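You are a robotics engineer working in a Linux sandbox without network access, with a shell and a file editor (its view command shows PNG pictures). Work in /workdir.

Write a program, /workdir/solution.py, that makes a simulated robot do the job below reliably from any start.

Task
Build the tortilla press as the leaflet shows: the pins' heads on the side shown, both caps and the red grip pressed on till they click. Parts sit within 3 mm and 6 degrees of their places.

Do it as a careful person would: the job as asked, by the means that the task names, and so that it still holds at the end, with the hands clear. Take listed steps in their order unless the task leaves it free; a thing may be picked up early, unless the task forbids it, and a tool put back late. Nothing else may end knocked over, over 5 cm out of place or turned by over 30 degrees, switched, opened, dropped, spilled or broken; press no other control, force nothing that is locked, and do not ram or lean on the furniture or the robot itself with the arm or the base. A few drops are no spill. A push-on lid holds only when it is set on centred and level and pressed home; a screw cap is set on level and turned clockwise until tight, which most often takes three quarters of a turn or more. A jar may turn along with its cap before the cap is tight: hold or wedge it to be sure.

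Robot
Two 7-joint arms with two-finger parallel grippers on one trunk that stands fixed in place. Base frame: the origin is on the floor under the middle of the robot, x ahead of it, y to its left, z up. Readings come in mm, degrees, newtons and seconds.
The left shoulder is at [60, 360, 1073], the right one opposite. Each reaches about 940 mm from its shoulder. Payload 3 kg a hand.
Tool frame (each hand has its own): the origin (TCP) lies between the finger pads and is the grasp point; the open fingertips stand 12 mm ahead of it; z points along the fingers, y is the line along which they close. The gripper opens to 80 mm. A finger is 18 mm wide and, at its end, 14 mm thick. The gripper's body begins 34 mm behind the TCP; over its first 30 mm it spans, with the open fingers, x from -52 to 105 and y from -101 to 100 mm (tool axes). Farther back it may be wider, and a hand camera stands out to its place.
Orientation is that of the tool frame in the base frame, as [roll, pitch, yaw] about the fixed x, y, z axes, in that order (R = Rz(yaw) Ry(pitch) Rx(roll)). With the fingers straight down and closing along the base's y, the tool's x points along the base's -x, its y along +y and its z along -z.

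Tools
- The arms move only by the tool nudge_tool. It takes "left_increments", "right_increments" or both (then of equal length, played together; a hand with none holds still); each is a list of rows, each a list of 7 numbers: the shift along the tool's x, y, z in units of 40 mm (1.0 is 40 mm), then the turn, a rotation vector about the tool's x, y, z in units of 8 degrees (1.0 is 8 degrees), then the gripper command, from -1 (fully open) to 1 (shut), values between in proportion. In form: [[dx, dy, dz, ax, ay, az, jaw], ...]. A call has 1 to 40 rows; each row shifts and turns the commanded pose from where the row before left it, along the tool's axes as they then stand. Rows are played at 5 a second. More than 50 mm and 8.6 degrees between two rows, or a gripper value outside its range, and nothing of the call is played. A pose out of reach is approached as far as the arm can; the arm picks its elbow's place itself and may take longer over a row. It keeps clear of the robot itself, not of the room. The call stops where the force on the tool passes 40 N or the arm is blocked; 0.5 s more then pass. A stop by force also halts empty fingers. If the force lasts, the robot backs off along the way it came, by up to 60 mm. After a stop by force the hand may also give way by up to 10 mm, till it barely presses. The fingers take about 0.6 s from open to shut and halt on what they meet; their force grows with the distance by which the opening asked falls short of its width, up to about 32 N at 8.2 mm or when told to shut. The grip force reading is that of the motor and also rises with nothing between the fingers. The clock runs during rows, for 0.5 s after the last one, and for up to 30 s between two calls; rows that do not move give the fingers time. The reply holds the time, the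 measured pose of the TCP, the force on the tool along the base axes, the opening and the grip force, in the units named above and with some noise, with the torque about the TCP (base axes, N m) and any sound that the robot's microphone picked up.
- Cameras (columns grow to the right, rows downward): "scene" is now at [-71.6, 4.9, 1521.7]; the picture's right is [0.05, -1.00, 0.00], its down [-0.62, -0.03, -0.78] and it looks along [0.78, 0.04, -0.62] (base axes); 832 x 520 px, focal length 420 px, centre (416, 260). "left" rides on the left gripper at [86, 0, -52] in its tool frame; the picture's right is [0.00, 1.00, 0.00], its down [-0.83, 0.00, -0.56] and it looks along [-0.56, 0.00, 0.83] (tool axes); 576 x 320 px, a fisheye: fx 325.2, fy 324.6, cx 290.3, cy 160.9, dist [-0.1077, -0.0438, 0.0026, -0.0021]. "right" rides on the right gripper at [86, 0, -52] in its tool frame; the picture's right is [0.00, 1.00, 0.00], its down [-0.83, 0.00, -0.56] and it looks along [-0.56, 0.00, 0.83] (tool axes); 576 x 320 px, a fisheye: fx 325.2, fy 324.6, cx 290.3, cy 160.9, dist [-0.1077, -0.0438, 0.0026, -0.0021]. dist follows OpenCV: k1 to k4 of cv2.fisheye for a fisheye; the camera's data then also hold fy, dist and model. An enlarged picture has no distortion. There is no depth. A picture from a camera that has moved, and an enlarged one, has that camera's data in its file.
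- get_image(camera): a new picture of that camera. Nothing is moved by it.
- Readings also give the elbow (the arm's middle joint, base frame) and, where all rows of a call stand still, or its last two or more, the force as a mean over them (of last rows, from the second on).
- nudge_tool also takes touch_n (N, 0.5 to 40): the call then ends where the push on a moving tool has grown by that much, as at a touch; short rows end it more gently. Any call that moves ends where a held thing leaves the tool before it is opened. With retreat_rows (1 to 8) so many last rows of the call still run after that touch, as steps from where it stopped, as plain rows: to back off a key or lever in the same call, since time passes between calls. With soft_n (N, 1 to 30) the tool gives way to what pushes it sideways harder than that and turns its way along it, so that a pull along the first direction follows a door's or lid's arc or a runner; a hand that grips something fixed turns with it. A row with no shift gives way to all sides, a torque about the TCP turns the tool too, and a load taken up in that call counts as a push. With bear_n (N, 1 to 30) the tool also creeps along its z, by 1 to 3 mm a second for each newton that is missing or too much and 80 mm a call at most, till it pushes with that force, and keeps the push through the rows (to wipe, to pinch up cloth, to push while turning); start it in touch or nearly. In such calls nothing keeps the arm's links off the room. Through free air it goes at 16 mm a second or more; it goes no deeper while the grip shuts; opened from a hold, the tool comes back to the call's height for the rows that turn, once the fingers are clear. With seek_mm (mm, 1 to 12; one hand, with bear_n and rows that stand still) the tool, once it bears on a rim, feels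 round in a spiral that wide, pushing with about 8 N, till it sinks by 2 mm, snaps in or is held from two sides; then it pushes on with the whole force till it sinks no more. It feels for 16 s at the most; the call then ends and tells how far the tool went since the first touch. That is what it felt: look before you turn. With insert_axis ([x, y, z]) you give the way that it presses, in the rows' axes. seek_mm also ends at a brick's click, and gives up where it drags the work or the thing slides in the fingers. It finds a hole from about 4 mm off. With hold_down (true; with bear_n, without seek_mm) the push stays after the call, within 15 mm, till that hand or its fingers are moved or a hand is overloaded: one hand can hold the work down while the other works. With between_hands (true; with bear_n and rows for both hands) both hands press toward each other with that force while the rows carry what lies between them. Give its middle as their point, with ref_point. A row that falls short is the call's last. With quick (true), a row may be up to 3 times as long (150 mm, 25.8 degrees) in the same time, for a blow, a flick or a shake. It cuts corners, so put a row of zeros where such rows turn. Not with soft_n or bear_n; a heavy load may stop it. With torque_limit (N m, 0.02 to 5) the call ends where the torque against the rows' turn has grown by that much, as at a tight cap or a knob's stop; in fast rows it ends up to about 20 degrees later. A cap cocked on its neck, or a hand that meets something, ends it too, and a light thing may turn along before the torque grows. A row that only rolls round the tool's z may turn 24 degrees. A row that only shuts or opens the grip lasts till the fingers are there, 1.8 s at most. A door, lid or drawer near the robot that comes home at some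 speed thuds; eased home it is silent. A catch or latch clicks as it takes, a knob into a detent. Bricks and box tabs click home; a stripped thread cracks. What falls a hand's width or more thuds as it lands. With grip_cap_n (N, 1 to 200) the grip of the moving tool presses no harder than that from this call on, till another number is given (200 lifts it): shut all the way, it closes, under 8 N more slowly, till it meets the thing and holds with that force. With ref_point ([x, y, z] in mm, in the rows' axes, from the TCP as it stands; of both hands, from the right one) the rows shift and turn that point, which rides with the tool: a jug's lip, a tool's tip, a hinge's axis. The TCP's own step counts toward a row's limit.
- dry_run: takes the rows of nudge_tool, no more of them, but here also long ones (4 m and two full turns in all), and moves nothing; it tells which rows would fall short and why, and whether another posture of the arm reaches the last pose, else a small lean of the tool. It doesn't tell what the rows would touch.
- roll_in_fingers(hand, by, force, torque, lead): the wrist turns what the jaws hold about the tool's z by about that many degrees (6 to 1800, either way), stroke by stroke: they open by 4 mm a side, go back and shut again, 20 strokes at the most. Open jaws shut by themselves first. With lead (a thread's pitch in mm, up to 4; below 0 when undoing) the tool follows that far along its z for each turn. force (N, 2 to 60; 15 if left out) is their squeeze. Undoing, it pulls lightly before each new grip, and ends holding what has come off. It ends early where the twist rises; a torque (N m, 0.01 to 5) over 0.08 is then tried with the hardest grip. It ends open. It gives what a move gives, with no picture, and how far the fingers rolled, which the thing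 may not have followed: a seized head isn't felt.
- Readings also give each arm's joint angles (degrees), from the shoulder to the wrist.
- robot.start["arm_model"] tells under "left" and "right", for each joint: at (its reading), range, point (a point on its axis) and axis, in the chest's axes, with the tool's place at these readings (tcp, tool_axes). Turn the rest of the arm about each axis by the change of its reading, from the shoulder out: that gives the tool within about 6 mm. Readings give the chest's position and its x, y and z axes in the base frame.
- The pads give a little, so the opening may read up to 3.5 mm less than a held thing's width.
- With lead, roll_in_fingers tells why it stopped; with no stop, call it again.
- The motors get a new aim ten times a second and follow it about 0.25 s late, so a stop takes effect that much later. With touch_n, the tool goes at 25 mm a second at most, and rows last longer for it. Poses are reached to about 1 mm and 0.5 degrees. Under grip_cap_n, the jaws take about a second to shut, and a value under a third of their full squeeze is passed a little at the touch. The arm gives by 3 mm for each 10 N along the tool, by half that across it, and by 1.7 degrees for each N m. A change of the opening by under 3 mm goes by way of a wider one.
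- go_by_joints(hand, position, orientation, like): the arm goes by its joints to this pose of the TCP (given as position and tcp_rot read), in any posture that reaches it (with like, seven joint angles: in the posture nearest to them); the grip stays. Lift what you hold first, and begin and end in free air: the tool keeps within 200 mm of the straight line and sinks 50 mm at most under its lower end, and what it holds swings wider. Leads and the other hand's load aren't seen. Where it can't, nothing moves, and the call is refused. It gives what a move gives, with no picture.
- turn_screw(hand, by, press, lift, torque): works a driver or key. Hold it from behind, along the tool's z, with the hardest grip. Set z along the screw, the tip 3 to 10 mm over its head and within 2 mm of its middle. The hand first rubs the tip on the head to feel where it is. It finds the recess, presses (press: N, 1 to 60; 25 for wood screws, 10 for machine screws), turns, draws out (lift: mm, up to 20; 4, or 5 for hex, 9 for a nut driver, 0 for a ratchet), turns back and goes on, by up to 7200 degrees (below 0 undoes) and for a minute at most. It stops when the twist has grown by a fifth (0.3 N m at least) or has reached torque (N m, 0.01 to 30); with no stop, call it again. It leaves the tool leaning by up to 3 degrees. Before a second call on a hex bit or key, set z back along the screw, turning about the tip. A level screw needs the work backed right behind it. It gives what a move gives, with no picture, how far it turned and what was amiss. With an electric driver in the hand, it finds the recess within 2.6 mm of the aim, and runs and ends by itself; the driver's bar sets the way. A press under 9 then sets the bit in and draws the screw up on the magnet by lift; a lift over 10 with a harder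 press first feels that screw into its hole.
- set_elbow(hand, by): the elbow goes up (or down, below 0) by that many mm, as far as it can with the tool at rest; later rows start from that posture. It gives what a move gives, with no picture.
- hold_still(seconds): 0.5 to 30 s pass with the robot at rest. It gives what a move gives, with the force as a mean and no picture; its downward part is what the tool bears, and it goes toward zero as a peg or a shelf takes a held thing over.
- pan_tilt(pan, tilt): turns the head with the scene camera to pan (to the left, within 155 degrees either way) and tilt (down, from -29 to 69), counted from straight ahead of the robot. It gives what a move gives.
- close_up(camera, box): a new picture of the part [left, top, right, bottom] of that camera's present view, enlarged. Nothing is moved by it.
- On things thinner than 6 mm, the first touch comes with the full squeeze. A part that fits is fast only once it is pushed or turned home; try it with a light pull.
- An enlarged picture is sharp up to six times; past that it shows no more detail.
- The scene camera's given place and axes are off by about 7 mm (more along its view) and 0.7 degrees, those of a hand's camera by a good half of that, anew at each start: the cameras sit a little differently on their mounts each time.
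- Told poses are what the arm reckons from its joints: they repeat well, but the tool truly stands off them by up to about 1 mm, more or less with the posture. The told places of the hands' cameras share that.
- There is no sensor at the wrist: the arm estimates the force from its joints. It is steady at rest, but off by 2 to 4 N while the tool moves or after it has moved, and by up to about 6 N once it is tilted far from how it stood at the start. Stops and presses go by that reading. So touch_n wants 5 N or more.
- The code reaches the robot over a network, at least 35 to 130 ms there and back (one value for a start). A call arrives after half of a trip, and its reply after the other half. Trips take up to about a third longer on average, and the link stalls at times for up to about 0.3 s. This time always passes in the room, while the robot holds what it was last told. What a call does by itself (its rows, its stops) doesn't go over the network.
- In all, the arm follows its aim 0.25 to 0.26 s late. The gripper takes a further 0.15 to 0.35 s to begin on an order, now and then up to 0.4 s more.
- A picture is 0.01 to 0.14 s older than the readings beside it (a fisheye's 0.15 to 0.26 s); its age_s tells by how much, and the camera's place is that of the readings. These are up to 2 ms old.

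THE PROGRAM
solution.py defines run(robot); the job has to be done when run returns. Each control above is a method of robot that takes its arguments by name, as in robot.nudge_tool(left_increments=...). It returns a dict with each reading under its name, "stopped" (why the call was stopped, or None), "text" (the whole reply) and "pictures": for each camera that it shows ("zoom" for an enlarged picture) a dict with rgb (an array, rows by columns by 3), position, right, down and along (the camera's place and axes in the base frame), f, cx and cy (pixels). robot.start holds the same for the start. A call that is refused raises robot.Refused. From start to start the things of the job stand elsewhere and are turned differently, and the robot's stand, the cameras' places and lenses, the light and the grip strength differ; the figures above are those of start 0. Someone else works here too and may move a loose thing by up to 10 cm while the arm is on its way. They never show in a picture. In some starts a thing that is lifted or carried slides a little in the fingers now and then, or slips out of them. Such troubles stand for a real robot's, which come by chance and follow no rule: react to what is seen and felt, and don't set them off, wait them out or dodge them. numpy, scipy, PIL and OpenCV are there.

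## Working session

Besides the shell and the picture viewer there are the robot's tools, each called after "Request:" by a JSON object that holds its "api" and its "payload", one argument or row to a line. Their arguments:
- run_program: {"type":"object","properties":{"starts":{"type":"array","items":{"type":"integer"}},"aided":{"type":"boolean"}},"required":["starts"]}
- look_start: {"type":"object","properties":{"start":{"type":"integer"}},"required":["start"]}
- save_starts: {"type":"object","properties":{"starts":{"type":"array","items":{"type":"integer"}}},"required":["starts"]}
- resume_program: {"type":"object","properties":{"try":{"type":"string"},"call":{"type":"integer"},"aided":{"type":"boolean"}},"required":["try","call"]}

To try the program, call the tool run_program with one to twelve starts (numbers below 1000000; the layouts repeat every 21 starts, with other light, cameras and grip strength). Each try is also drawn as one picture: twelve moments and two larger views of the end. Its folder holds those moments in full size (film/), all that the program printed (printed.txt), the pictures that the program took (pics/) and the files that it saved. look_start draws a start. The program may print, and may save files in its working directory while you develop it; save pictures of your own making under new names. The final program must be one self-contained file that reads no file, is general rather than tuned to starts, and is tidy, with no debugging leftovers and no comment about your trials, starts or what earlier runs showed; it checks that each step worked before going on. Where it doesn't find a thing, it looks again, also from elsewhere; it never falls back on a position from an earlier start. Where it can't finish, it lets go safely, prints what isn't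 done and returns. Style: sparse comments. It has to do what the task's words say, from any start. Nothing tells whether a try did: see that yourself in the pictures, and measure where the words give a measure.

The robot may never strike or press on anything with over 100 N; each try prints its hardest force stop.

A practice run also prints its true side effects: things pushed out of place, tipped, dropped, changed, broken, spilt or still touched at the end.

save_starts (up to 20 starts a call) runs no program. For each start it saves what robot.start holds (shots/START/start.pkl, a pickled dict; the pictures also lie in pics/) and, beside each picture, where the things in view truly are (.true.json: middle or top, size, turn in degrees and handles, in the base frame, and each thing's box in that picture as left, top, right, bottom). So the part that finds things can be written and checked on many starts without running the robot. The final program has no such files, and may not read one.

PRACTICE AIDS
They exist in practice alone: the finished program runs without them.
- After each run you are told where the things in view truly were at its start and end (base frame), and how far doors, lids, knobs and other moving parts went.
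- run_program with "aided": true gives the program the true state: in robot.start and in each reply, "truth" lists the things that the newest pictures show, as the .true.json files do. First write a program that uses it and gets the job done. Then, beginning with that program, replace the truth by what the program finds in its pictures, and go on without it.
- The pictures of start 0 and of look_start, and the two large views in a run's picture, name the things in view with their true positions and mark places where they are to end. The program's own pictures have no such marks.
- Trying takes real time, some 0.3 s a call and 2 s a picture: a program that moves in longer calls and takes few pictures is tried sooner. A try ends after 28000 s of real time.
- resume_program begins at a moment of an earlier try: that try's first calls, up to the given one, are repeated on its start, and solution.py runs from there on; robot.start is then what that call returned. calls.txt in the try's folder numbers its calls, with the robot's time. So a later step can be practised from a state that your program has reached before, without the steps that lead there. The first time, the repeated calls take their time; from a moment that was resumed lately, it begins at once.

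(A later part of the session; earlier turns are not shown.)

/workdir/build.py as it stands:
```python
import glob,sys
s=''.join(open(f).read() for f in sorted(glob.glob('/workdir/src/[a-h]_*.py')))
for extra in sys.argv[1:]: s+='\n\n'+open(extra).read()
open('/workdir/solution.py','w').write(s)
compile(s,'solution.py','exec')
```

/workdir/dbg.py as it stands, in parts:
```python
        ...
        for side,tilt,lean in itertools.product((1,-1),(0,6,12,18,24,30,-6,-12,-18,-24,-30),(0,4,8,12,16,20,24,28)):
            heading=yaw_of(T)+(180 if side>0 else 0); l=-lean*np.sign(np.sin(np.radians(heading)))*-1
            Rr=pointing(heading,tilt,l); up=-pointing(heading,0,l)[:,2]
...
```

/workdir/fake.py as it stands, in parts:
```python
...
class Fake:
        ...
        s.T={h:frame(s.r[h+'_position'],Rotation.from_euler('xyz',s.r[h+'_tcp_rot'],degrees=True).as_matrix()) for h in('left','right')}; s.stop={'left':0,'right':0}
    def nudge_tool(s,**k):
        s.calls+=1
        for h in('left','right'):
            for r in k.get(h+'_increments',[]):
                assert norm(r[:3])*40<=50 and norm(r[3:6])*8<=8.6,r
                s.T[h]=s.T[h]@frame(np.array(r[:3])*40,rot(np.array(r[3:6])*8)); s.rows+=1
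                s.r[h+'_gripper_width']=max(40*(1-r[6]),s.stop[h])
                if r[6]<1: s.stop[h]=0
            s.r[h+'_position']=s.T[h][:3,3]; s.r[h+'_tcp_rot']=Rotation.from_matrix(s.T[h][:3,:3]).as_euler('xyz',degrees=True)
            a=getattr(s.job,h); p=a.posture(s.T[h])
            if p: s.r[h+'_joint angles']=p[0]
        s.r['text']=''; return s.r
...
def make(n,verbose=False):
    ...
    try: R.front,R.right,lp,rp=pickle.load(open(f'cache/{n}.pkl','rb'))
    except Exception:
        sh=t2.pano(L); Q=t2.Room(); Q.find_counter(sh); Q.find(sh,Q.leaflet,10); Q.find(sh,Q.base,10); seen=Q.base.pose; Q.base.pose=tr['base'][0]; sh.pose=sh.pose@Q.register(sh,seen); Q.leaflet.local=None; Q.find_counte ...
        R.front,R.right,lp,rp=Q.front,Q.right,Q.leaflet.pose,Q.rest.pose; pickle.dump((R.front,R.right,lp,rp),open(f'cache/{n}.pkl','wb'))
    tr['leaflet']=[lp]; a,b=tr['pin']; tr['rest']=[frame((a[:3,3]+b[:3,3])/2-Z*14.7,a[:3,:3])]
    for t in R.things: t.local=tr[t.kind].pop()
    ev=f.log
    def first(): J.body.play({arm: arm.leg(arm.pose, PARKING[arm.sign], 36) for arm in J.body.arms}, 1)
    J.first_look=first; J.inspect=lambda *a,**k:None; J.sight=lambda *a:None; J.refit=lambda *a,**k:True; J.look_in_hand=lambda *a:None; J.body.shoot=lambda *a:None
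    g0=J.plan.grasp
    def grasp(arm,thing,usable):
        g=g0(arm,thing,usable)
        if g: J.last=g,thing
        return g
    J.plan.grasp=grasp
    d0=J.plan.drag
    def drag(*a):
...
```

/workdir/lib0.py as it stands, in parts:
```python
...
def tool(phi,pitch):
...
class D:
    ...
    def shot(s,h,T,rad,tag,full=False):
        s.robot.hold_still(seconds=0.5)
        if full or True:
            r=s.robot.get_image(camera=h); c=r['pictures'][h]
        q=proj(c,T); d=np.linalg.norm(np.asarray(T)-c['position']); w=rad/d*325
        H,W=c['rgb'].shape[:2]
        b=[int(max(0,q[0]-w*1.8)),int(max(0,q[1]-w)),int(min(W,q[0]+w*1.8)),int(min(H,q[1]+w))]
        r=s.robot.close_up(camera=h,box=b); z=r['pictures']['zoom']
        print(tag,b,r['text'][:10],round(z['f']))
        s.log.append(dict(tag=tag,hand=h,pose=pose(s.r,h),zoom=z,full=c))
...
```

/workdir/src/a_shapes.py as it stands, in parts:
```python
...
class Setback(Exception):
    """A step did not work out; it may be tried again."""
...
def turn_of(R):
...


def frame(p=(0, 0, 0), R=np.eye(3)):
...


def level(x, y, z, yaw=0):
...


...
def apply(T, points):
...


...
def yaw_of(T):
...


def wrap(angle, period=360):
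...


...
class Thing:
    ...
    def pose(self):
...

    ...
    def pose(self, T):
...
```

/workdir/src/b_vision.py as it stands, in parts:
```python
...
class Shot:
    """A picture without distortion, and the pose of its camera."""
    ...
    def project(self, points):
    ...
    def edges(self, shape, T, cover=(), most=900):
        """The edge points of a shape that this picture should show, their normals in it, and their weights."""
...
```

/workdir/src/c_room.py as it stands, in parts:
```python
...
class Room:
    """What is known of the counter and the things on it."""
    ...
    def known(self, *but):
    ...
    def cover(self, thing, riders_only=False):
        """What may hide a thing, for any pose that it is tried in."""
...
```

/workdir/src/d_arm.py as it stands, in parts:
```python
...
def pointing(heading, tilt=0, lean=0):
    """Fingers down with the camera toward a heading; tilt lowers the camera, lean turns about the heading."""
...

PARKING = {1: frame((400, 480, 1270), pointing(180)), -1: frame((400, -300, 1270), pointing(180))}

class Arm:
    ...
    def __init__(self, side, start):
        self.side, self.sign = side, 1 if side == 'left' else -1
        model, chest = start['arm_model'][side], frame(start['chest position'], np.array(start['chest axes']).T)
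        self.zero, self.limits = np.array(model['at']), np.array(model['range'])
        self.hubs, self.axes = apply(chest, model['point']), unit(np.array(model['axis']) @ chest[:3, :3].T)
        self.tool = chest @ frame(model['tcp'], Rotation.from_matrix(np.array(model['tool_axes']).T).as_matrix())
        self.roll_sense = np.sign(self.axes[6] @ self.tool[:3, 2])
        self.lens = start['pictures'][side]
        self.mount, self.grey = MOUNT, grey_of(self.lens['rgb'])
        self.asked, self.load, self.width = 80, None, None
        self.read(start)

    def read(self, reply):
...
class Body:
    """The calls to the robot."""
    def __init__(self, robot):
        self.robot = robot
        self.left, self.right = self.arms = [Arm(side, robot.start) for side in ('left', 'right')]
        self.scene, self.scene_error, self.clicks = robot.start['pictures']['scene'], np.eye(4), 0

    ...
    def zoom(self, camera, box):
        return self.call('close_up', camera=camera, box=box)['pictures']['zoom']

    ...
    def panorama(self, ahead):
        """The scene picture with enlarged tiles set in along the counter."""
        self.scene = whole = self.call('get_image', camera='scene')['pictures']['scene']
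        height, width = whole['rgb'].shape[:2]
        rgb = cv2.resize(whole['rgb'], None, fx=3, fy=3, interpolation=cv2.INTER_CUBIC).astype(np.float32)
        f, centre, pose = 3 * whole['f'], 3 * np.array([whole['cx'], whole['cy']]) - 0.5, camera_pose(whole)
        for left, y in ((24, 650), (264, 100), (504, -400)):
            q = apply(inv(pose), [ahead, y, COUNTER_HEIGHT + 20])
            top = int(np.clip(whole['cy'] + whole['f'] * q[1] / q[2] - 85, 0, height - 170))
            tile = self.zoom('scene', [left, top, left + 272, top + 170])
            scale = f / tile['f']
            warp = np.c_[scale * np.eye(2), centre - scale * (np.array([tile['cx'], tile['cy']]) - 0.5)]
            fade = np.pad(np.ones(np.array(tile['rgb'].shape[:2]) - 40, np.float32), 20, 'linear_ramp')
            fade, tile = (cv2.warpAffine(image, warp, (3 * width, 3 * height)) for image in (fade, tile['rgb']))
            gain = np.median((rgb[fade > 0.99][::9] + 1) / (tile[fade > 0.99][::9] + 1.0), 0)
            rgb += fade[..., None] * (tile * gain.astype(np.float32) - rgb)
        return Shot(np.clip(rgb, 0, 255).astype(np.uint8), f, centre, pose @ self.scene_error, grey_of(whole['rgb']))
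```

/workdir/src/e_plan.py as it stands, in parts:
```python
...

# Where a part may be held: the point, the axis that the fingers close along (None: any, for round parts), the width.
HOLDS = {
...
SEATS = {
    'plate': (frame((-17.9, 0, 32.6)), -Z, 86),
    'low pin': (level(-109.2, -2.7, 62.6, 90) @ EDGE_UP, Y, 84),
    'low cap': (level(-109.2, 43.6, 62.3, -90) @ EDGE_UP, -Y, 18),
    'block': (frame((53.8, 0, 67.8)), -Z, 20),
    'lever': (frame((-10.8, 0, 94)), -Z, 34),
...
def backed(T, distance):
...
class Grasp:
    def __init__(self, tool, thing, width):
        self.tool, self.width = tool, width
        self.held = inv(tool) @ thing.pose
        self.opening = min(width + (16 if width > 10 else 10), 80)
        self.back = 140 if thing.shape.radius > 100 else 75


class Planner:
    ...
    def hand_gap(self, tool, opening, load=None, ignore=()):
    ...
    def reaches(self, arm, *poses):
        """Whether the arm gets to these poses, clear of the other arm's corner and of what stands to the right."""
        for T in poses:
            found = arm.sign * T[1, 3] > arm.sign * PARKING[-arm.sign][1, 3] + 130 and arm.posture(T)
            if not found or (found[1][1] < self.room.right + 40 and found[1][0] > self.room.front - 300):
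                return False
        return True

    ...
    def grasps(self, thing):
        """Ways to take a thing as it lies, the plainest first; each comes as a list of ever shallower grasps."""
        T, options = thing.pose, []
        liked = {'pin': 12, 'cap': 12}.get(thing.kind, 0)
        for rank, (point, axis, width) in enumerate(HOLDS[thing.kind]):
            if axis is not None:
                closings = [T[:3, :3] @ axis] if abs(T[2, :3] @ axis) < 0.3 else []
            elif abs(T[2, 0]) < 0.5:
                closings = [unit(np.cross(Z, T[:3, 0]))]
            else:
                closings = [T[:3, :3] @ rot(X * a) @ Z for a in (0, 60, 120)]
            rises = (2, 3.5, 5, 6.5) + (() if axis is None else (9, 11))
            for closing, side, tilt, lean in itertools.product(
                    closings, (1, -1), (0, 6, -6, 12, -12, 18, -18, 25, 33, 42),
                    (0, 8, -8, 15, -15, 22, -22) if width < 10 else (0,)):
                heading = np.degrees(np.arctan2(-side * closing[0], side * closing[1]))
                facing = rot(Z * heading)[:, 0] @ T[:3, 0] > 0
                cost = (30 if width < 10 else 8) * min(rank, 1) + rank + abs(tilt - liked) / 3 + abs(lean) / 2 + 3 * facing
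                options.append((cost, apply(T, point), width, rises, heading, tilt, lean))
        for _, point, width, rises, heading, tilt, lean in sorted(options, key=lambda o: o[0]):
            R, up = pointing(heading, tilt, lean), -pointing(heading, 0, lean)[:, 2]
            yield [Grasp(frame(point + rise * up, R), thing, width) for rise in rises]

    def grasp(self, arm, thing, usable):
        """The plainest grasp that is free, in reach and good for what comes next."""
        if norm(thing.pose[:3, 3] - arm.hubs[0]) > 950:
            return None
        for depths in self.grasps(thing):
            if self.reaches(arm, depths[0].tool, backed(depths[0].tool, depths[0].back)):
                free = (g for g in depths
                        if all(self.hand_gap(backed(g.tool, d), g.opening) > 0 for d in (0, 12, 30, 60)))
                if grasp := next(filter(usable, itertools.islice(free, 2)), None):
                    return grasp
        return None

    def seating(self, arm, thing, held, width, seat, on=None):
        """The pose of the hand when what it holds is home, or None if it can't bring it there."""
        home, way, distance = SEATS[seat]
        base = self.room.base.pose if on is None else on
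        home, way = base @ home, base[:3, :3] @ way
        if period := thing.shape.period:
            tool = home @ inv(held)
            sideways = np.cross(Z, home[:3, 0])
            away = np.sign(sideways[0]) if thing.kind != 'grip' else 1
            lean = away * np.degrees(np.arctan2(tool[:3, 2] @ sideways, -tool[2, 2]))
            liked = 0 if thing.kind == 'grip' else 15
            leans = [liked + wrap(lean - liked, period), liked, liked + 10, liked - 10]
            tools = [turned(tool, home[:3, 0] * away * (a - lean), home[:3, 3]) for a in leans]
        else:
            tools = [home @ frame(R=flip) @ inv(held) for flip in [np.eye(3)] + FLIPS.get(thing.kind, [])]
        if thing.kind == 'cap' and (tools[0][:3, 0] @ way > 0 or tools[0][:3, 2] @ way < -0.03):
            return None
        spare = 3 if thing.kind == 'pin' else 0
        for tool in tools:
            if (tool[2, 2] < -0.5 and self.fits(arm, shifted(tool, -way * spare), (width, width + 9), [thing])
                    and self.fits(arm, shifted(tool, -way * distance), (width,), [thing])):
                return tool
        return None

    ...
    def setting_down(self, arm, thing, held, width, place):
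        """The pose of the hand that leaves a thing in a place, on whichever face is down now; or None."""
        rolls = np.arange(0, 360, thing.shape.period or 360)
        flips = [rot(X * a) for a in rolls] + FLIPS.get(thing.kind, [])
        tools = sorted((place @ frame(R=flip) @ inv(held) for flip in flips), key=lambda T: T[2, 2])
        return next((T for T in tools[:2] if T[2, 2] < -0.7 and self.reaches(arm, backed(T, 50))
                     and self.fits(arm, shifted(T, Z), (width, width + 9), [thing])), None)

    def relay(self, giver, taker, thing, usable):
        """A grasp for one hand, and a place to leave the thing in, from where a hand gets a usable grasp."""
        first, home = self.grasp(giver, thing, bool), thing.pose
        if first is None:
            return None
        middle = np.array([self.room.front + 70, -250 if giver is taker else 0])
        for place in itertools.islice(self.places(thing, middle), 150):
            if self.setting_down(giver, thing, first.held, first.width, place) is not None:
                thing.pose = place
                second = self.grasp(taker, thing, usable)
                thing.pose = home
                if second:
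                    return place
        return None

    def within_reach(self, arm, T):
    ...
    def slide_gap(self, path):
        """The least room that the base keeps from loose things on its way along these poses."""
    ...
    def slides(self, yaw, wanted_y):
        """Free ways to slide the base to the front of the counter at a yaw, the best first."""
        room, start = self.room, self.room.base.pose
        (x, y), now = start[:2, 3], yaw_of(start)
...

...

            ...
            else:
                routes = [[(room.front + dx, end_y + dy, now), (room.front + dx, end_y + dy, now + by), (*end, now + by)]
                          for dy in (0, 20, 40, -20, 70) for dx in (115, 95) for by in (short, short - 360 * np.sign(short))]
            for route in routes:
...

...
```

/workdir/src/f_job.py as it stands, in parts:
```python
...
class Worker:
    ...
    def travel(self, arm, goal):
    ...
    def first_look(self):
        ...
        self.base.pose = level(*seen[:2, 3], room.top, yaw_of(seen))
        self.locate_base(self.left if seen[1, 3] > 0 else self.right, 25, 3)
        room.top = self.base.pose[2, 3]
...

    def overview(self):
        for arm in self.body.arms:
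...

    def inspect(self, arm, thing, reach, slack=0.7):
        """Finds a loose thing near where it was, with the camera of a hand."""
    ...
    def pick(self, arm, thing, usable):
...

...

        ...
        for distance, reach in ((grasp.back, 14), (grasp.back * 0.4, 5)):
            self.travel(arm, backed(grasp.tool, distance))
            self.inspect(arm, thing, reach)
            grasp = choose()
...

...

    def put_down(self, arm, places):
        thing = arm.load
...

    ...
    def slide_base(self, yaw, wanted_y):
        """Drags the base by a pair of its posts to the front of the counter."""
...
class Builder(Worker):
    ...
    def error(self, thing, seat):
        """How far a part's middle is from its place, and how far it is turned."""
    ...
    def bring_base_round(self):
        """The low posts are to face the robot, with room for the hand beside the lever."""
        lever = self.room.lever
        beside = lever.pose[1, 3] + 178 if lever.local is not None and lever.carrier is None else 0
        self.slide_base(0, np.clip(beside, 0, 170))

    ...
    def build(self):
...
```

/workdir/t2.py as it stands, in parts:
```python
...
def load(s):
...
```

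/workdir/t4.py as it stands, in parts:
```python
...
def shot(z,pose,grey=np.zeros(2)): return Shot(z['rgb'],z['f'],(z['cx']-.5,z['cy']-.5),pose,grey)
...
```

```bash
cd /workdir; sed -i 's/l=-lean\*np.sign(np.sin(np.radians(heading)))\*-1/l=-lean*np.sign(np.sin(np.radians(heading)))/' dbg.py; python3 dbg.py
```

```text
1 0 [ 820. -381.] 93 [(-42.5, 59, [(-1, 0, 0, 3.5, (1.0), 65), (1, 0, 0, 3.5, (1.0), 65)]), (4.2, 54, [(-1, 0, 0, 3.5, (1.0), 67), (1, 0, 0, 3.5, (1.0), 67)]), (37, 136, [(-1, 0, 0, 2, (3.3), 68), (1, 0, 0, 2, (3.3), 68)])]
1 1 [ 876. -379.] 93 [(-42.5, 24, [(-1, 0, 8, 6.5, (0.2), 50), (1, 0, 8, 6.5, (0.2), 50)]), (4.2, 27, [(-1, 0, 4, 5, (1.1), 38), (-1, 6, 4, 5, (0.5), 40)]), (37, 94, [(-1, 0, 4, 2, (2.6), 41), (1, 0, 4, 2, (2.6), 40)])]
2 0 [ 838. -155.] 83 [(-42.5, 41, [(-1, 0, 0, 3.5, (1.0), 50), (1, 0, 0, 3.5, (1.0), 50)]), (4.2, 24, [(-1, -6, 0, 3.5, (0.4), 43), (1, 6, 0, 3.5, (0.4), 42)]), (37, 32, [(1, 6, 4, 2, (2.0), 44), (-1, -18, 0, 2, (2.7), 46)])]
2 1 [ 893. -162.] 83 [(-42.5, 8, [(-1, -12, 8, 8, (0.7), 36), (1, 12, 8, 8, (0.7), 36)]), (4.2, 0, []), (37, 25, [(-1, -12, 16, 5, (0.5), 36), (1, 12, 16, 5, (0.5), 36)])]
3 0 [ 833. -253.] 114 [(-42.5, 43, [(-1, 0, 0, 3.5, (1.0), 47), (1, 0, 0, 3.5, (1.0), 47)]), (4.2, 49, [(-1, 0, 0, 3.5, (1.0), 57), (1, 0, 0, 3.5, (1.0), 57)]), (37, 136, [(-1, 0, 0, 2, (3.3), 62), (1, 0, 0, 2, (3.3), 62)])]
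3 1 [ 884. -231.] 114 [(-42.5, 6, [(-1, 18, 8, 8, (0.4), 38), (1, -18, 8, 8, (0.4), 38)]), (4.2, 12, [(-1, 6, 8, 6.5, (0.6), 41), (1, -6, 8, 6.5, (0.6), 41)]), (37, 82, [(-1, 0, 8, 2, (1.2), 44), (1, 0, 8, 2, (1.2), 44)])]
11 0 [ 835. -153.] 116 [(-42.5, 28, [(-1, 0, 4, 5, (0.6), 44), (1, 0, 4, 5, (0.6), 44)]), (4.2, 37, [(-1, 6, 0, 3.5, (0.4), 43), (1, -6, 0, 3.5, (0.4), 43)]), (37, 68, [(-1, 0, 0, 2, (3.0), 45), (1, 0, 0, 2, (3.0), 45)])]
11 1 [ 885. -128.] 116 [(-42.5, 0, []), (4.2, 0, []), (37, 41, [(-1, 0, 16, 3.5, (0.0), 46), (1, 0, 16, 3.5, (0.0), 46)])]
12 0 [ 855. -113.] 80 [(-42.5, 29, [(-1, -12, 0, 3.5, (0.0), 44), (1, 12, 0, 3.5, (0.0), 43)]), (4.2, 8, [(1, 12, 4, 5, (0.1), 36), (1, 6, 8, 6.5, (0.6), 42)]), (37, 40, [(-1, -24, 4, 2, (1.2), 40), (1, 24, 4, 2, (1.2), 40)])]
12 1 [ 910. -123.] 80 [(-42.5, 0, []), (4.2, 0, []), (37, 0, [])]
17 0 [ 803. -201.] 94 [(-42.5, 45, [(-1, 0, 0, 3.5, (1.0), 69), (1, 0, 0, 3.5, (1.0), 69)]), (4.2, 53, [(-1, 0, 0, 3.5, (1.0), 67), (1, 0, 0, 3.5, (1.0), 67)]), (37, 119, [(-1, 0, 0, 2, (3.3), 64), (1, 0, 0, 2, (3.3), 64)])]
17 1 [ 859. -197.] 94 [(-42.5, 25, [(-1, 0, 4, 5, (0.6), 45), (1, 0, 4, 5, (0.6), 45)]), (4.2, 28, [(-1, -6, 4, 5, (0.5), 41), (1, 6, 4, 5, (0.5), 41)]), (37, 81, [(-1, 0, 8, 2, (1.2), 49), (1, 0, 8, 2, (1.2), 49)])]
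19 0 [ 830. -298.] 98 [(-42.5, 53, [(-1, 0, 0, 3.5, (1.0), 59), (1, 0, 0, 3.5, (1.0), 59)]), (4.2, 54, [(-1, 0, 0, 3.5, (1.0), 61), (1, 0, 0, 3.5, (1.0), 61)]), (37, 117, [(-1, 0, 0, 2, (3.2), 62), (1, 0, 0, 2, (3.2), 62)])]
19 1 [ 885. -290.] 98 [(-42.5, 12, [(-1, 0, 8, 6.5, (0.2), 37), (1, 0, 8, 6.5, (0.2), 37)]), (4.2, 22, [(-1, 0, 8, 6.5, (1.1), 42), (1, 0, 8, 6.5, (1.1), 42)]), (37, 89, [(-1, 0, 8, 2, (1.2), 43), (1, 0, 8, 2, (1.2), 43)])]
```

```bash
cd /workdir; python3 - <<'E'
p='src/e_plan.py'; s=open(p).read()
s=s[:s.index('# Where a part may be held')]+'''# Where a part may be held: the point, the axis that the fingers close along (None: any across a round part),
# the width, and how far ahead of the TCP the point may lie.
DEEP, ANY = (2, 3.5, 5, 6.5), (2, 4, 6.5, 9, 11)
HOLDS = {
    'plate': [((7, 0, 30.5), Y, 32, DEEP)],
    'block': [((0, 0, 0), Y, 56, ANY), ((0, 0, 0), X, 40, ANY), ((0, 0, 0), Z, 30, ANY)],
    'lever': [((-5, 0, 0), Y, 32, ANY), ((-35, 0, 0), Y, 32, ANY), ((30, 0, 0), Y, 32, ANY), ((0, 0, 0), Z, 22, ANY)],
    'grip': [((-5, 0, 0), None, 28, DEEP)],
    'cap': [((-3, 0, 0), None, 22, DEEP)],
    'pin': [((-42, 0, 0), None, 22, DEEP), ((-39.5, 0, 0), X, 18, (17,))],
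}
'''+s[s.index('EDGE_UP'):]
s=s.replace("self.opening = min(width + (16 if width > 10 else 10), 80)","self.opening = min(width + (11 if thing.kind == 'pin' else 16), 80)")
s=s.replace("for rank, (point, axis, width) in enumerate","for rank, (point, axis, width, rises) in enumerate")
s=s.replace("""            rises = (2, 3.5, 5, 6.5) + (() if axis is None else (9, 11))
""","")
s=s.replace("(0, 8, -8, 15, -15, 22, -22) if width < 10 else (0,)):","(0, 4, -4, 8, -8) if axis is None else (0,)):")
s=s.replace("cost = (30 if width < 10 else 8) * min(rank, 1) + rank + abs(tilt - liked) / 3 + abs(lean) / 2 + 3 * facing","cost = 10 * rank + abs(tilt - liked) / 3 + abs(lean) + 5 * facing")
s=s.replace("""            R, up = pointing(heading, tilt, lean), -pointing(heading, 0, lean)[:, 2]
            yield [Grasp(frame(point + rise * up, R), thing, width) for rise in rises]""","""            yield [Grasp(backed(frame(point, pointing(heading, tilt, lean)), rise), thing, width) for rise in rises]""")
s=s.replace("self.reaches(arm, depths[0].tool, backed(depths[0].tool, depths[0].back))","self.reaches(arm, depths[0].tool, backed(depths[-1].tool, 40))")
s=s.replace("""        if thing.kind == 'cap' and (tools[0][:3, 0] @ way > 0 or tools[0][:3, 2] @ way < -0.03):
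            return None
""","""        if abs(held[1, 0]) > 0.5 and period:
            return None
        if thing.kind == 'cap' and (tools[0][:3, 0] @ way > 0 or tools[0][:3, 2] @ way < -0.03):
            return None
""")
s=s.replace("""        rolls = np.arange(0, 360, thing.shape.period or 360)
""","""        if thing.kind == 'pin':
            place = level(*place[:2, 3], self.room.top + 9.5, yaw_of(place))
        rolls = np.arange(0, 360, thing.shape.period or 360)
""")
open(p,'w').write(s)
p='src/f_job.py'; s=open(p).read()
s=s.replace("""            self.travel(arm, backed(grasp.tool, distance))
            self.inspect(arm, thing, reach)""","""            self.travel(arm, self.plan.within_reach(arm, backed(grasp.tool, distance)))
            self.inspect(arm, thing, reach)""")
s=s.replace("""        lever = self.room.lever
        beside = lever.pose[1, 3] + 178 if lever.local is not None and lever.carrier is None else 0
        self.slide_base(0, np.clip(beside, 0, 170))""","""        beside = [t.pose[1, 3] + 192 for t in self.room.known() if t.kind in ('lever', 'grip')]
        self.slide_base(0, min(max([0, *beside]), 175))""")
open(p,'w').write(s)
E
python3 fake.py
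```

```text
0 ok ['grip'] rows 1997 calls 181 cpu 7 front 502.0
1 ok ['grip'] rows 1982 calls 180 cpu 3 front 498.0
2 ok ['grip'] rows 2032 calls 182 cpu 6 front 502.0
3 ok ['grip'] rows 1974 calls 179 cpu 5 front 504.0
4 ok ['grip'] rows 1894 calls 179 cpu 3 front 548.0
5 ok ['grip'] rows 1777 calls 166 cpu 3 front 500.0
6 ok ['grip'] rows 2005 calls 179 cpu 6 front 496.0
7 ok ['grip'] rows 1931 calls 178 cpu 4 front 502.0
8 ok ['grip'] rows 1955 calls 180 cpu 6 front 550.0
9 FAIL there is no way to slide the base at bring_base_round ['plate'] rows 251 calls 17 cpu 4 front 508.0
    l:plate32@126,262,34 h-2 t-6 l0 | ->h5 t-6 l0
10 ok ['grip'] rows 1856 calls 178 cpu 5 front 504.0
11 ok ['grip'] rows 2188 calls 195 cpu 6 front 506.0
12 FAIL there is no way to bring the pin to its place at fit_loose ['lever'] rows 1175 calls 102 cpu 3 front 500.0
    l:plate32@149,447,34 h82 t-0 l0 | ->h173 t-0 l0 | l:hold h173 t0 l0 | -> base 132,175,0 | r:pin22@348,-155,20 h-100 t12 l0 | ->h-90 t12 l-30 | r:cap22@180,-282,13 h-110 t0 l0 | ->h-90 t0 l0 | l:cap22@70,3,13 h90 t0 l-0 | ->h90 t0 l30 | l:block56@114,660,17 h-132 t0 l0 | ->h0 t0 l0 | r:lever32@235,-15,13 h172 t-0 l-0 | ->h-180 t-0 l-0
13 ok ['grip'] rows 1851 calls 175 cpu 9 front 602.0
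14 ok ['grip'] rows 1891 calls 168 cpu 8 front 508.0
15 ok ['grip'] rows 1884 calls 177 cpu 4 front 502.0
16 ok ['grip'] rows 1897 calls 176 cpu 6 front 508.0
17 FAIL there is no free way for the right hand at travel ['plate'] rows 324 calls 26 cpu 1 front 496.0
    l:plate32@121,399,34 h101 t0 l0 | ->h178 t-0 l0 | l:hold h178 t-0 l0 | -> base 132,166,0
18 ok ['grip'] rows 2000 calls 180 cpu 6 front 502.0
19 ok ['grip'] rows 2056 calls 193 cpu 7 front 502.0
```

```bash
cd /workdir; cat > dbg.py <<'E'
from fake import *
def upto(n):
    J,f=make(n)
    try: J.build()
    except Setback as e:
        tb=e.__traceback__
        while tb.tb_next: tb=tb.tb_next
        return J,f,tb.tb_frame.f_locals
J,f,l=upto(17); P=J.plan
print(np.round(l['start'],2),np.round(l['goal'],2),l['ends'],[np.round(h[:3,3]) for h in l['high']],np.round(list(l['gaps'](l['across']))))
J,f,l=upto(9); P=J.plan;R=J.room
print(R.base.pose[:3,3],R.front,R.leaflet.pose[:3,3],len(l['paths']),l['wanted_y'],P.slide_gap([R.base.pose]))
J,f,l=upto(12); P=J.plan;R=J.room; pin=l['parts'][0]; arm=J.right
for d in P.grasps(pin):
    g=d[0]
    if g.width==18: print(np.round(g.tool[:3,2],2),np.round(g.tool[:3,0],2),P.reaches(arm,g.tool),P.reaches(arm,backed(g.tool,40)),round(P.hand_gap(g.tool,g.opening),1))
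E
python3 dbg.py
```

```text
[[-1.00e+00  0.00e+00  0.00e+00  4.00e+02]
 [ 0.00e+00  1.00e+00  0.00e+00 -3.00e+02]
 [ 0.00e+00  0.00e+00 -1.00e+00  1.27e+03]
 [ 0.00e+00  0.00e+00  0.00e+00  1.00e+00]] [[ 8.00000e-02 -1.00000e+00  5.00000e-02  8.57560e+02]
 [-9.70000e-01 -7.00000e-02  2.10000e-01 -2.56190e+02]
 [-2.10000e-01 -7.00000e-02 -9.80000e-01  1.00922e+03]
 [ 0.00000e+00  0.00000e+00  0.00000e+00  1.00000e+00]] -2.999999999999943 [array([ 310., -300., 1270.]), array([ 768., -256., 1165.])] [-4. -5. -4. -2.  1.  5. 11. 16. 16. 12. 10.  9. 10. 12. 14. 15.]
[781.  39. 915.] 508.0 [793.09233044 366.79597714 913.01947329] 0 87.0 24.46607982727886
[ 0.2  -0.04 -0.98] [-0.96  0.17 -0.21] False False 0.7
[ 0.1  -0.02 -0.99] [-0.98  0.17 -0.1 ] False False 0.7
[ 0.3  -0.05 -0.95] [-0.94  0.17 -0.31] False True 0.2
[ 0.  0. -1.] [-0.98  0.17  0.  ] False False 0.7
[ 0.42 -0.07 -0.91] [-0.89  0.16 -0.42] True True -0.7
[-0.2   0.04 -0.98] [ 0.96 -0.17 -0.21] False False -42.4
[-0.1   0.02 -0.99] [-0.98  0.17  0.1 ] False False -4.4
[-0.1   0.02 -0.99] [ 0.98 -0.17 -0.1 ] False False -33.8
[-0.3   0.05 -0.95] [ 0.94 -0.17 -0.31] False False -62.0
[ 0.54 -0.09 -0.84] [-0.83  0.15 -0.54] True True -1.8
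[-0.2   0.04 -0.98] [-0.96  0.17  0.21] False False -33.8
[ 0.  0. -1.] [ 0.98 -0.17  0.  ] False False -23.9
[-0.42  0.07 -0.91] [ 0.89 -0.16 -0.42] False False -93.1
[-0.3   0.05 -0.95] [-0.94  0.17  0.31] False False -62.0
[ 0.66 -0.12 -0.74] [-0.73  0.13 -0.67] True True -15.3
[ 0.1  -0.02 -0.99] [ 0.98 -0.17  0.1 ] False False -16.6
[-0.54  0.09 -0.84] [ 0.83 -0.15 -0.54] False False -125.4
[ 0.2  -0.04 -0.98] [ 0.96 -0.17  0.21] False False -8.2
[ 0.3  -0.05 -0.95] [ 0.94 -0.17  0.31] False True 0.2
[-0.66  0.12 -0.74] [ 0.73 -0.13 -0.67] False False -157.1
```

```bash
cd /workdir; python3 - <<'E'
p='src/e_plan.py'; s=open(p).read()
s=s.replace("""                routes = [[(room.front + dx, end_y + dy, now), (room.front + dx, end_y + dy, now + by), (*end, now + by)]
                          for dy in (0, 20, 40, -20, 70) for dx in (115, 95) for by in (short, short - 360 * np.sign(short))]""",
"""                hubs = [(room.front + dx, end_y + dy) for dy in (0, 20, 40, -20, 70) for dx in (118, 100)]
                routes = [[(hub[0], via, now), (*hub, now), (*hub, now + by), (*end, now + by)] for hub in hubs
                          for via in (hub[1], y) for by in (short, short - 360 * np.sign(short))]""")
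s=s.replace("PARKING[-arm.sign][1, 3] + 130","PARKING[-arm.sign][1, 3] + 100").replace("X, 18, (17,))","X, 18, (17, 18))")
open(p,'w').write(s)
p='src/d_arm.py'; s=open(p).read()
s=s.replace("(400, -300, 1270)","(400, -275, 1270)")
open(p,'w').write(s)
E
python3 fake.py -v 0 9 12 17 11 13
```

```text
0 ok ['grip'] rows 1996 calls 181 cpu 8 front 502.0
    l:plate32@132,227,34 h178 t0 l-0 | ->h-2 t-0 l-0 | r:hold h-2 t-0 l0 | -> base 132,21,0 | r:pin22@316,-383,20 h-118 t12 l-0 | ->h-90 t12 l-30 | r:cap22@48,-357,14 h108 t12 l0 | ->h-135 t12 l-0 | l:cap22@67,-128,14 h-135 t12 l0 | ->h90 t12 l30 | l:block56@164,412,17 h157 t-0 l0 | ->h0 t-0 l0 | r:lever32@211,-172,13 h-174 t-0 l0 | ->h180 t-0 l0 | r:pin22@266,-357,20 h-118 t12 l-0 | ->h-90 t12 l-30 | r:cap22@79,-317,14 h-106 t12 l0 | ->h-90 t12 l0 | l:cap22@70,-122,13 h90 t-0 l0 | ->h90 t-0 l15 | r:grip28@235,-232,16 h-178 t-0 l0 | l:hold h-0 t10 l-0 | ->h180 t-0 l0 | -> base 132,21,0
9 ok ['grip'] rows 2006 calls 181 cpu 4 front 508.0
    l:plate32@126,262,34 h-2 t-6 l0 | ->h5 t-6 l0 | l:hold h5 t0 l0 | -> base 132,87,-0 | r:pin22@262,-350,20 h-111 t12 l-0 | ->h-90 t12 l-30 | r:cap22@63,-314,14 h-120 t12 l-0 | ->h-90 t12 l-0 | l:cap22@70,-47,13 h90 t-0 l-0 | ->h90 t-0 l30 | l:block56@92,415,17 h-118 t-0 l-0 | ->h0 t-0 l-0 | r:lever32@223,-105,13 h175 t0 l-0 | ->h-180 t-0 l-0 | r:pin22@210,-330,20 h-111 t12 l-0 | ->h-90 t12 l-30 | r:cap22@111,-217,13 h89 t0 l-0 | ->h-135 t0 l-0 | l:cap22@42,-53,14 h-135 t12 l-0 | ->h90 t12 l30 | r:grip28@212,-193,16 h156 t0 l-0 | l:hold h-0 t10 l0 | ->h-180 t0 l-0 | -> base 132,87,-0
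12 ok ['grip'] rows 2060 calls 192 cpu 5 front 500.0
    l:plate32@149,447,34 h82 t-0 l0 | ->h173 t-0 l0 | l:hold h173 t0 l0 | -> base 132,175,0 | r:pin22@348,-155,20 h-100 t12 l-0 | ->h-90 t12 l-30 | r:cap22@180,-282,13 h-110 t-0 l-0 | ->h-90 t-0 l-0 | l:cap22@70,3,13 h90 t0 l-0 | ->h90 t0 l30 | l:block56@114,660,17 h-132 t0 l0 | ->h0 t0 l0 | r:lever32@235,-15,13 h172 t0 l-0 | ->h-180 t0 l-0 | r:pin18@396,-161,31 h170 t25 l0 | ->h45 t25 l0 | r:pin22@40,-220,14 h135 t12 l-0 | ->h-90 t16 l-30 | r:cap22@222,-215,14 h122 t12 l0 | ->h-135 t12 l0 | l:cap22@67,-3,14 h-135 t12 l0 | ->h90 t12 l30 | r:grip28@140,-94,16 h-165 t-0 l0 | l:hold h-0 t10 l-0 | ->h180 t-0 l0 | -> base 132,175,0
17 ok ['grip'] rows 1865 calls 166 cpu 4 front 496.0
    l:plate32@121,399,34 h101 t0 l0 | ->h178 t-0 l0 | l:hold h178 t-0 l0 | -> base 132,166,0 | r:pin22@366,-240,21 h-86 t12 l-4 | ->h-90 t12 l-34 | l:cap22@109,-103,14 h108 t12 l0 | ->h90 t12 l30 | l:block40@212,676,17 h170 t-0 l-0 | ->h-135 t-0 l-0 | l:block56@70,-175,17 h135 t6 l-0 | ->h0 t6 l-0 | r:lever32@274,-26,13 h176 t-0 l0 | ->h-180 t-0 l0 | r:pin22@310,-244,20 h-86 t12 l-0 | ->h-90 t12 l-30 | l:cap22@95,-50,14 h65 t12 l0 | ->h90 t12 l30 | r:grip28@237,-111,16 h166 t-0 l-0 | l:hold h0 t10 l0 | ->h-180 t-0 l-0 | -> base 132,166,0
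11 ok ['grip'] rows 2186 calls 195 cpu 6 front 506.0
    l:plate32@153,400,34 h-104 t-0 l-0 | ->h-10 t-0 l0 | l:hold h170 t-0 l0 | -> base 132,132,-0 | r:pin22@347,-189,21 h116 t18 l0 | ->h90 t18 l25 | r:cap22@149,-278,14 h123 t12 l0 | ->h-135 t12 l-0 | l:cap22@67,-3,14 h-135 t12 l-0 | ->h90 t12 l30 | l:block56@170,585,17 h44 t0 l0 | ->h-0 t-0 l0 | r:lever32@198,-60,13 h180 t-0 l0 | ->h180 t-0 l0 | r:pin18@392,-166,31 h-154 t18 l-0 | ->h45 t-42 l0 | r:pin22@40,-220,14 h135 t12 l0 | ->h-90 t16 l-30 | r:cap22@247,-220,14 h109 t12 l0 | ->h-135 t12 l0 | l:cap22@67,-3,14 h-135 t12 l-0 | ->h90 t12 l30 | r:grip28@196,-156,16 h-153 t-0 l0 | l:hold h-0 t10 l-0 | ->h180 t-0 l0 | -> base 132,132,-0
13 ok ['grip'] rows 1851 calls 175 cpu 8 front 602.0
    l:plate32@162,233,35 h84 t18 l-0 | ->h174 t18 l-0 | l:hold h174 t-0 l-0 | -> base 132,20,-0 | r:pin22@245,-359,18 h-76 t6 l0 | ->h-90 t6 l-30 | r:cap22@88,-405,14 h100 t12 l0 | ->h-135 t12 l-0 | l:cap22@42,-128,14 h-135 t12 l-0 | ->h90 t12 l30 | l:block56@138,470,17 h168 t-6 l-0 | ->h0 t-6 l-0 | r:lever32@191,-172,13 h177 t-0 l0 | ->h180 t-0 l0 | r:pin22@191,-374,20 h-76 t12 l-0 | ->h-90 t12 l-30 | r:cap22@46,-297,14 h-112 t12 l0 | ->h-90 t12 l0 | l:cap22@70,-122,13 h90 t0 l0 | ->h90 t0 l15 | r:grip28@83,-241,16 h-166 t-0 l0 | l:hold h-0 t-0 l0 | ->h180 t-0 l0 | -> base 132,20,-0
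```

```bash
cd /workdir; python3 - <<'E'
p='src/e_plan.py'; s=open(p).read()
s=s.replace("-250 if giver is taker else 0]","250 * giver.sign if giver is taker else 0]").replace("if T[2, 2] < -0.7 and","if T[2, 2] < -0.8 and")
open(p,'w').write(s)
E
cat > dev.py <<'E'
import os, pickle, time, traceback, re
np.set_printoptions(precision=1, suppress=True, linewidth=200)
DEV = dict(n=0, job=None, fits=[], truth={}, depth=0, t=0)
def say(*a): print(f"[{DEV['n']} {DEV['t']:.0f}s]", *a, flush=True)
def pp(T): return f"{T[:3,3]} r{turn_of(T)}"
_call = Body.call
def call(self, name, **k):
    DEV['n'] += 1
    r = _call(self, name, **k)
    DEV['t'] = r.get('t', DEV['t'])
    if r.get('truth'):
        DEV['truth'] = r['truth']
    extra = [l for l in r['text'].split('\n') if not re.match(r'(t|left_|right_|chest|head pan|stops so|left joints|right joints)', l) or re.match('th', l)]
    if name == 'nudge_tool':
        arms = [a for a in self.arms if a.side + '_increments' in k]
        o = {x: v for x, v in k.items() if 'increments' not in x}
        if o or extra or r['stopped'] or DEV.get('loud') or any(norm(a.force) > 6 for a in arms):
            say('  nudge', len(k[arms[0].side + '_increments']), o or '', *[f"{a.side[0]} {a.pose[:3,3]} F{a.force} w{a.opening:.1f}" for a in arms], r['stopped'] or '', *extra)
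    elif name not in ('close_up', 'get_image'): say('  ', name, *extra)
    return r
Body.call = call
_init = Shot.__init__
def init(self, *a, **k):
    _init(self, *a, **k); self.n = DEV['n']
Shot.__init__ = init
_fit = fit
def name_of(shape): return next((k for k, v in SHAPES.items() if v is shape), 'fingers')
def overlay(shot, shape, T, cover):
    im = shot.rgb.copy(); p, n, w = shot.edges(shape, T, cover, 500)
    if len(p):
        for q, a in zip(shot.project(apply(T, p)), w): cv2.circle(im, tuple(np.round(q * 8).astype(int)), 6, (0, 255, 0) if a == 1 else (0, 160, 255), -1, cv2.LINE_AA, 3)
    return im
def fit(shots, shape, T, sigmas, reach, axes=np.eye(3), prior=None, pivot=None, cover=lambda T: ()):
    U, s = _fit(shots, shape, T, sigmas, reach, axes, prior, pivot, cover)
    if shots[0].size[0] < 1000:
        DEV['fits'].append(dict(shots=[dict(n=h.n, f=h.f, centre=h.centre, pose=h.pose, grey=h.grey, screen=[(name_of(a) if a is not HAND else 'hand', a.lo, b) for a, b in h.screen]) for h in shots],
                                kind=name_of(shape), T=T, U=U, support=s, sigmas=sigmas, reach=reach, axes=axes, prior=prior, pivot=pivot, cover=[(name_of(a), b) for a, b in cover(U)]))
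        if traceback.extract_stack()[-2].name != 'settle':
            say('  fit', traceback.extract_stack()[-2].name, name_of(shape), [h.n for h in shots], f'{s:.2f}', 'moved', (U - T)[:3, 3] @ axes, turn_of(U @ inv(T)) @ axes)
    return U, s
def truth_of(thing):
    c = apply(thing.pose, thing.shape.centre)
    L = [t for t in DEV['truth'] if t['name'].split()[-1] == thing.kind]
    if not L: return ''
    t = min(L, key=lambda t: norm(np.array(t['centre']) - c)); return f"err {c - t['centre']} yaw {wrap(yaw_of(thing.pose) - t['yaw'], 90):.0f} tilt {t['tilt']}"
_match = Room.match
def match(self, shot, thing, *a, **k):
    T, m = _match(self, shot, thing, *a, **k)
    if shot.size[0] < 1000: say('  match', thing.kind, f'{m:.2f}', (T - a[0])[:3, 3], turn_of(T @ inv(a[0])))
    return T, m
Room.match = match
def traced(cls, name, after=None):
    f = getattr(cls, name)
    def g(self, *a, **k):
        say(name, *[getattr(x, 'side', getattr(x, 'kind', x)) for x in a if isinstance(x, (Arm, Thing, str, int, float))])
        r = f(self, *a, **k)
        if after: after(self, r, *a)
        return r
    setattr(cls, name, g)
def things(self, *a):
    say('   top', round(self.room.top, 1), 'front', self.room.front, 'right', self.room.right)
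    for t in self.room.things: say('   ', t.kind, 'LOST' if t.local is None else f'{t.pose[:3,3]} {yaw_of(t.pose):.0f} {truth_of(t)}')
traced(Worker, 'first_look', things); traced(Worker, 'overview', things)
traced(Worker, 'inspect', lambda s, r, arm, t, *a: say('   ->', t.pose[:3, 3], f'{yaw_of(t.pose):.1f}', truth_of(t)))
traced(Worker, 'pick', lambda s, r, arm, t, *a: say('   holds', t.kind, f'w {arm.opening}', t.local[:3, 3], 'joints', arm.joints))
traced(Builder, 'sight', lambda s, r, arm, seat: say('   in base', pp(inv(SEATS[seat][0]) @ inv(s.base.pose) @ arm.load.pose), truth_of(arm.load), '| base', truth_of(s.base)))
traced(Builder, 'check', lambda s, r, arm, t, seat: say('   error', np.array(s.error(t, seat)), (t.local - SEATS[seat][0])[:3, 3], truth_of(t), '| base', truth_of(s.base)))
for n in ('put_down', 'slide_base', 'locate_base', 'let_go'): traced(Worker, n)
for n in ('insert', 'steady'): traced(Builder, n)
_press = Builder.press
def press(self, *a):
    say('press'); DEV['loud'] = 1; r = _press(self, *a); DEV['loud'] = 0; return r
Builder.press = press
_sb = Setback.__init__
def sb(self, *a):
    _sb(self, *a); say('SETBACK', *a)
Setback.__init__ = sb
def snapshot(J):
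    R = J.room; idx = lambda t: None if t is None else R.things.index(t)
    return dict(n=DEV['n'], start=DEV['start'], room=(R.top, R.front, R.right), scene=J.body.scene, scene_error=J.body.scene_error,
                things=[(t.local, getattr(t.carrier, 'side', 'base') if t.carrier else None) for t in R.things],
                arms=[(a.mount, a.asked, idx(a.load), a.width) for a in J.body.arms], fitted={k: idx(t) for k, t in J.fitted.items()})
def restore(J, S):
    R = J.room; R.top, R.front, R.right = S['room']; J.body.scene, J.body.scene_error = S['scene'], S['scene_error']
    for t, (l, c) in zip(R.things, S['things']): t.local, t.carrier = l, c and getattr(J, c)
    for a, (m, k, l, w) in zip(J.body.arms, S['arms']): a.mount, a.asked, a.load, a.width = m, k, None if l is None else R.things[l], w
    J.fitted = {k: R.things[i] for k, i in S['fitted'].items()}
_step = Builder.step
def step(self, seat):
    if seat in self.fitted: return
    if seat == DEV.get('until'): raise KeyboardInterrupt
    say('STEP', seat, f'cpu {time.process_time():.0f}')
    pickle.dump(snapshot(self), open(f"ck_{seat.replace(' ', '_')}_{DEV['n']}.pkl", 'wb'))
    return _step(self, seat)
Builder.step = step
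def run(robot):
    cfg = open('/workdir/dev.cfg').read().split('\n') if os.path.exists('/workdir/dev.cfg') else ['', '']
    DEV['until'] = cfg[1]
    if cfg[0] and 'arm_model' not in robot.start or cfg[0] and robot.start.get('t', 1) > 0:
        S = pickle.load(open(cfg[0], 'rb')); robot.start = S['start']; DEV['n'] = S['n']
        J = Builder(robot); restore(J, S); J.first_look = lambda: J.body.call('hold_still', seconds=0.5)
    else: J = Builder(robot)
    DEV['start'] = robot.start; DEV['job'] = J
    if os.path.exists('/workdir/hook.py'): exec(open('/workdir/hook.py').read(), globals())
    try: J.build()
    except KeyboardInterrupt: say('until')
    except Exception: print(traceback.format_exc()[-900:])
    pickle.dump(DEV['fits'], open('fits.pkl', 'wb')); say('END', list(J.fitted), f'cpu {time.process_time():.0f}')
E
printf '\n\n' > dev.cfg; python3 build.py dev.py
```

```text
(no output)
```

Request:
{"api": "run_program", "payload": {
  "starts": [10],
  "aided": true
}}

```text
start 10: the program ran to its end; ended at 163 s after 100 calls; force stops 0; side effects: none; picture: runs/011_start10/film.png
truly, at the start (base frame, mm): press base middle [760.0, 12.0, 970.0], turned -1.0 degrees; top plate middle [642.0, 262.0, 940.0], turned 11.0 degrees; pressure block middle [595.0, 560.0, 930.0], turned 10.0 degrees; press lever middle [738.0, -133.0, 926.0], turned 179.0 degrees; pivot pin middle [734.0, -286.0, 930.0], turned 52.0 degrees; pivot pin middle [778.0, -320.0, 930.0], turned 52.0 degrees; lever grip middle [586.0, -199.0, 929.0], turned -167.0 degrees; pin cap middle [622.0, -255.0, 924.0], turned -34.0 degrees; pin cap middle [561.0, -321.0, 924.0], turned 13.0 degrees; pin rest middle [748.0, -314.0, 923.0], turned -128.0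 degrees; tortilla press leaflet middle [879.0, 360.0, 1048.0], turned -90.0 degrees
truly, at the end (base frame, mm): press base middle [641.0, 54.0, 970.0], turned -3.0 degrees; top plate middle [624.0, 54.0, 973.0], turned -3.0 degrees; pressure block middle [595.0, 560.0, 930.0], turned 10.0 degrees; press lever middle [738.0, -133.0, 926.0], turned 179.0 degrees; pivot pin middle [734.0, -286.0, 930.0], turned -69.0 degrees; pivot pin middle [533.0, 54.0, 977.0], turned -2.0 degrees; lever grip middle [586.0, -199.0, 929.0], turned -167.0 degrees; pin cap middle [622.0, -255.0, 924.0], turned -34.0 degrees; pin cap middle [561.0, -321.0, 924.0], turned 13.0 degrees; wrap drawer middle [685.0, -124.0, 756.0], slid to 0.0 (shut 0.0, open 357.0); pin rest middle [748.0, -314.0, 923.0], turned -128.0 degrees
truly, parts that move: wrap drawer slides from 0 (shut) to 357 (open) mm: 0 at the start, 0 to 0 on the way, 0 at the end; baking tool drawer slides from 0 (shut) to 357 (open) mm: 0 at the start, 0 to 0 on the way, 0 at the end
 751.1 -354.5  936.7] F[ 1.3 -0.7  1.6] w33.3 
[72 120s]   nudge 1 {'grip_cap_n': 12} r [ 751.5 -354.5  935.4] F[1.6 0.3 1.6] w21.6 
[73 121s]   nudge 3 {'grip_cap_n': 200} r [ 751.5 -354.5  935.4] F[ 1.4 -0.2  1.8] w21.0 
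[74 123s]    holds pin w 21.0 [-41.    0.1  13.8] joints [  3.   28.2  -5.   98.2  16.4  47.6 -63.4]
[74 123s] insert right low pin
[79 135s] sight right low pin
[80 135s]   fit refit base [80] 0.86 moved [0.4 2.3 0.7] [-0.  -0.1  0.3]
[81 135s]   fit sight base [81] 0.83 moved [ 2.5  2.2 -0.2] [ 0.2 -0.2 -0.3]
[81 135s]   fit look_in_hand pin [80, 81] 0.75 moved [-0.1 -0.4 -0.1] [ 0.2 -0.5  0.5]
[81 135s]    in base [-93.9  -0.1  -0.5] r[-60.   -0.9  -0.6] err [ 0.3 -1.   0.5] yaw -1 tilt 90 | base err [0.6 2.2 1.1] yaw 1 tilt 0
[85 139s] sight right low pin
[86 139s]   fit refit base [86] 0.82 moved [-0.4 -0.4  0.5] [-0.   0.   0.1]
[87 139s]   fit sight base [87] 0.81 moved [ 2.2  2.3 -0.1] [ 0.1 -0.2 -0.2]
[87 139s]   fit look_in_hand pin [86, 87] 0.89 moved [ 0.3 -0.3  0.1] [0.2 0.4 0.3]
[87 139s]    in base [-83.6  -0.7   0.1] r[-60.2  -0.3  -0.7] err [ 0.4 -1.2  1.3] yaw -0 tilt 90 | base err [0.3 1.8 1.6] yaw 1 tilt 0
[96 155s]   nudge 40 {'touch_n': 8} r [526.1 -13.4 984.1] F[ 0.7 -1.4 -0.3] w21.0 
[97 159s]   nudge 17 {'touch_n': 8} r [527.1  10.2 983.5] F[ 2.  -1.3 -3.4] w21.0 
[97 159s] let_go right base 70
[99 163s] check right pin low pin
[100 163s]   fit refit base [100] 0.81 moved [ 0.8 -1.3 -1.6] [-0.  -0.2 -0.1]
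[100 163s]   fit refit pin [100] 0.45 moved [ 1.1  0.9 -1.6] [ 1.2  0.3 -0.1]
[100 163s] SETBACK the low pin is not in its place
Traceback (most recent call last):
  File "solution.py", line 1648, in run
    try: J.build()
         ~~~~~~~^^
  File "solution.py", line 1535, in build
    self.step(seat)
    ~~~~~~~~~^^^^^^
  File "solution.py", line 1637, in step
    return _step(self, seat)
  File "solution.py", line 1530, in step
    self.fit_loose({'block': [self.left, self.right], 'lever': [self.right, self.left]}.get(seat, [self.right]), seat)
    ~~~~~~~~~~~~~~^^^^^^^^^^^^^^^^^^^^^^^^^^^^^^^^^^^^^^^^^^^^^^^^^^^^^^^^^^^^^^^^^^^^^^^^^^^^^^^^^^^^^^^^^^^^^^^^^^^^
  File "solution.py", line 1479, in fit_loose
    self.check(arm, thing, seat)
    ~~~~~~~~~~^^^^^^^^^^^^^^^^^^
  File "solution.py", line 1599, in g
    r = f(self, *a, **k)
  File "solution.py", line 1449, in check
    raise Setback(f'the {seat} is not in its place')
<run_path>.Setback: the low pin is not in its place

[100 163s] END ['plate'] cpu 9
```

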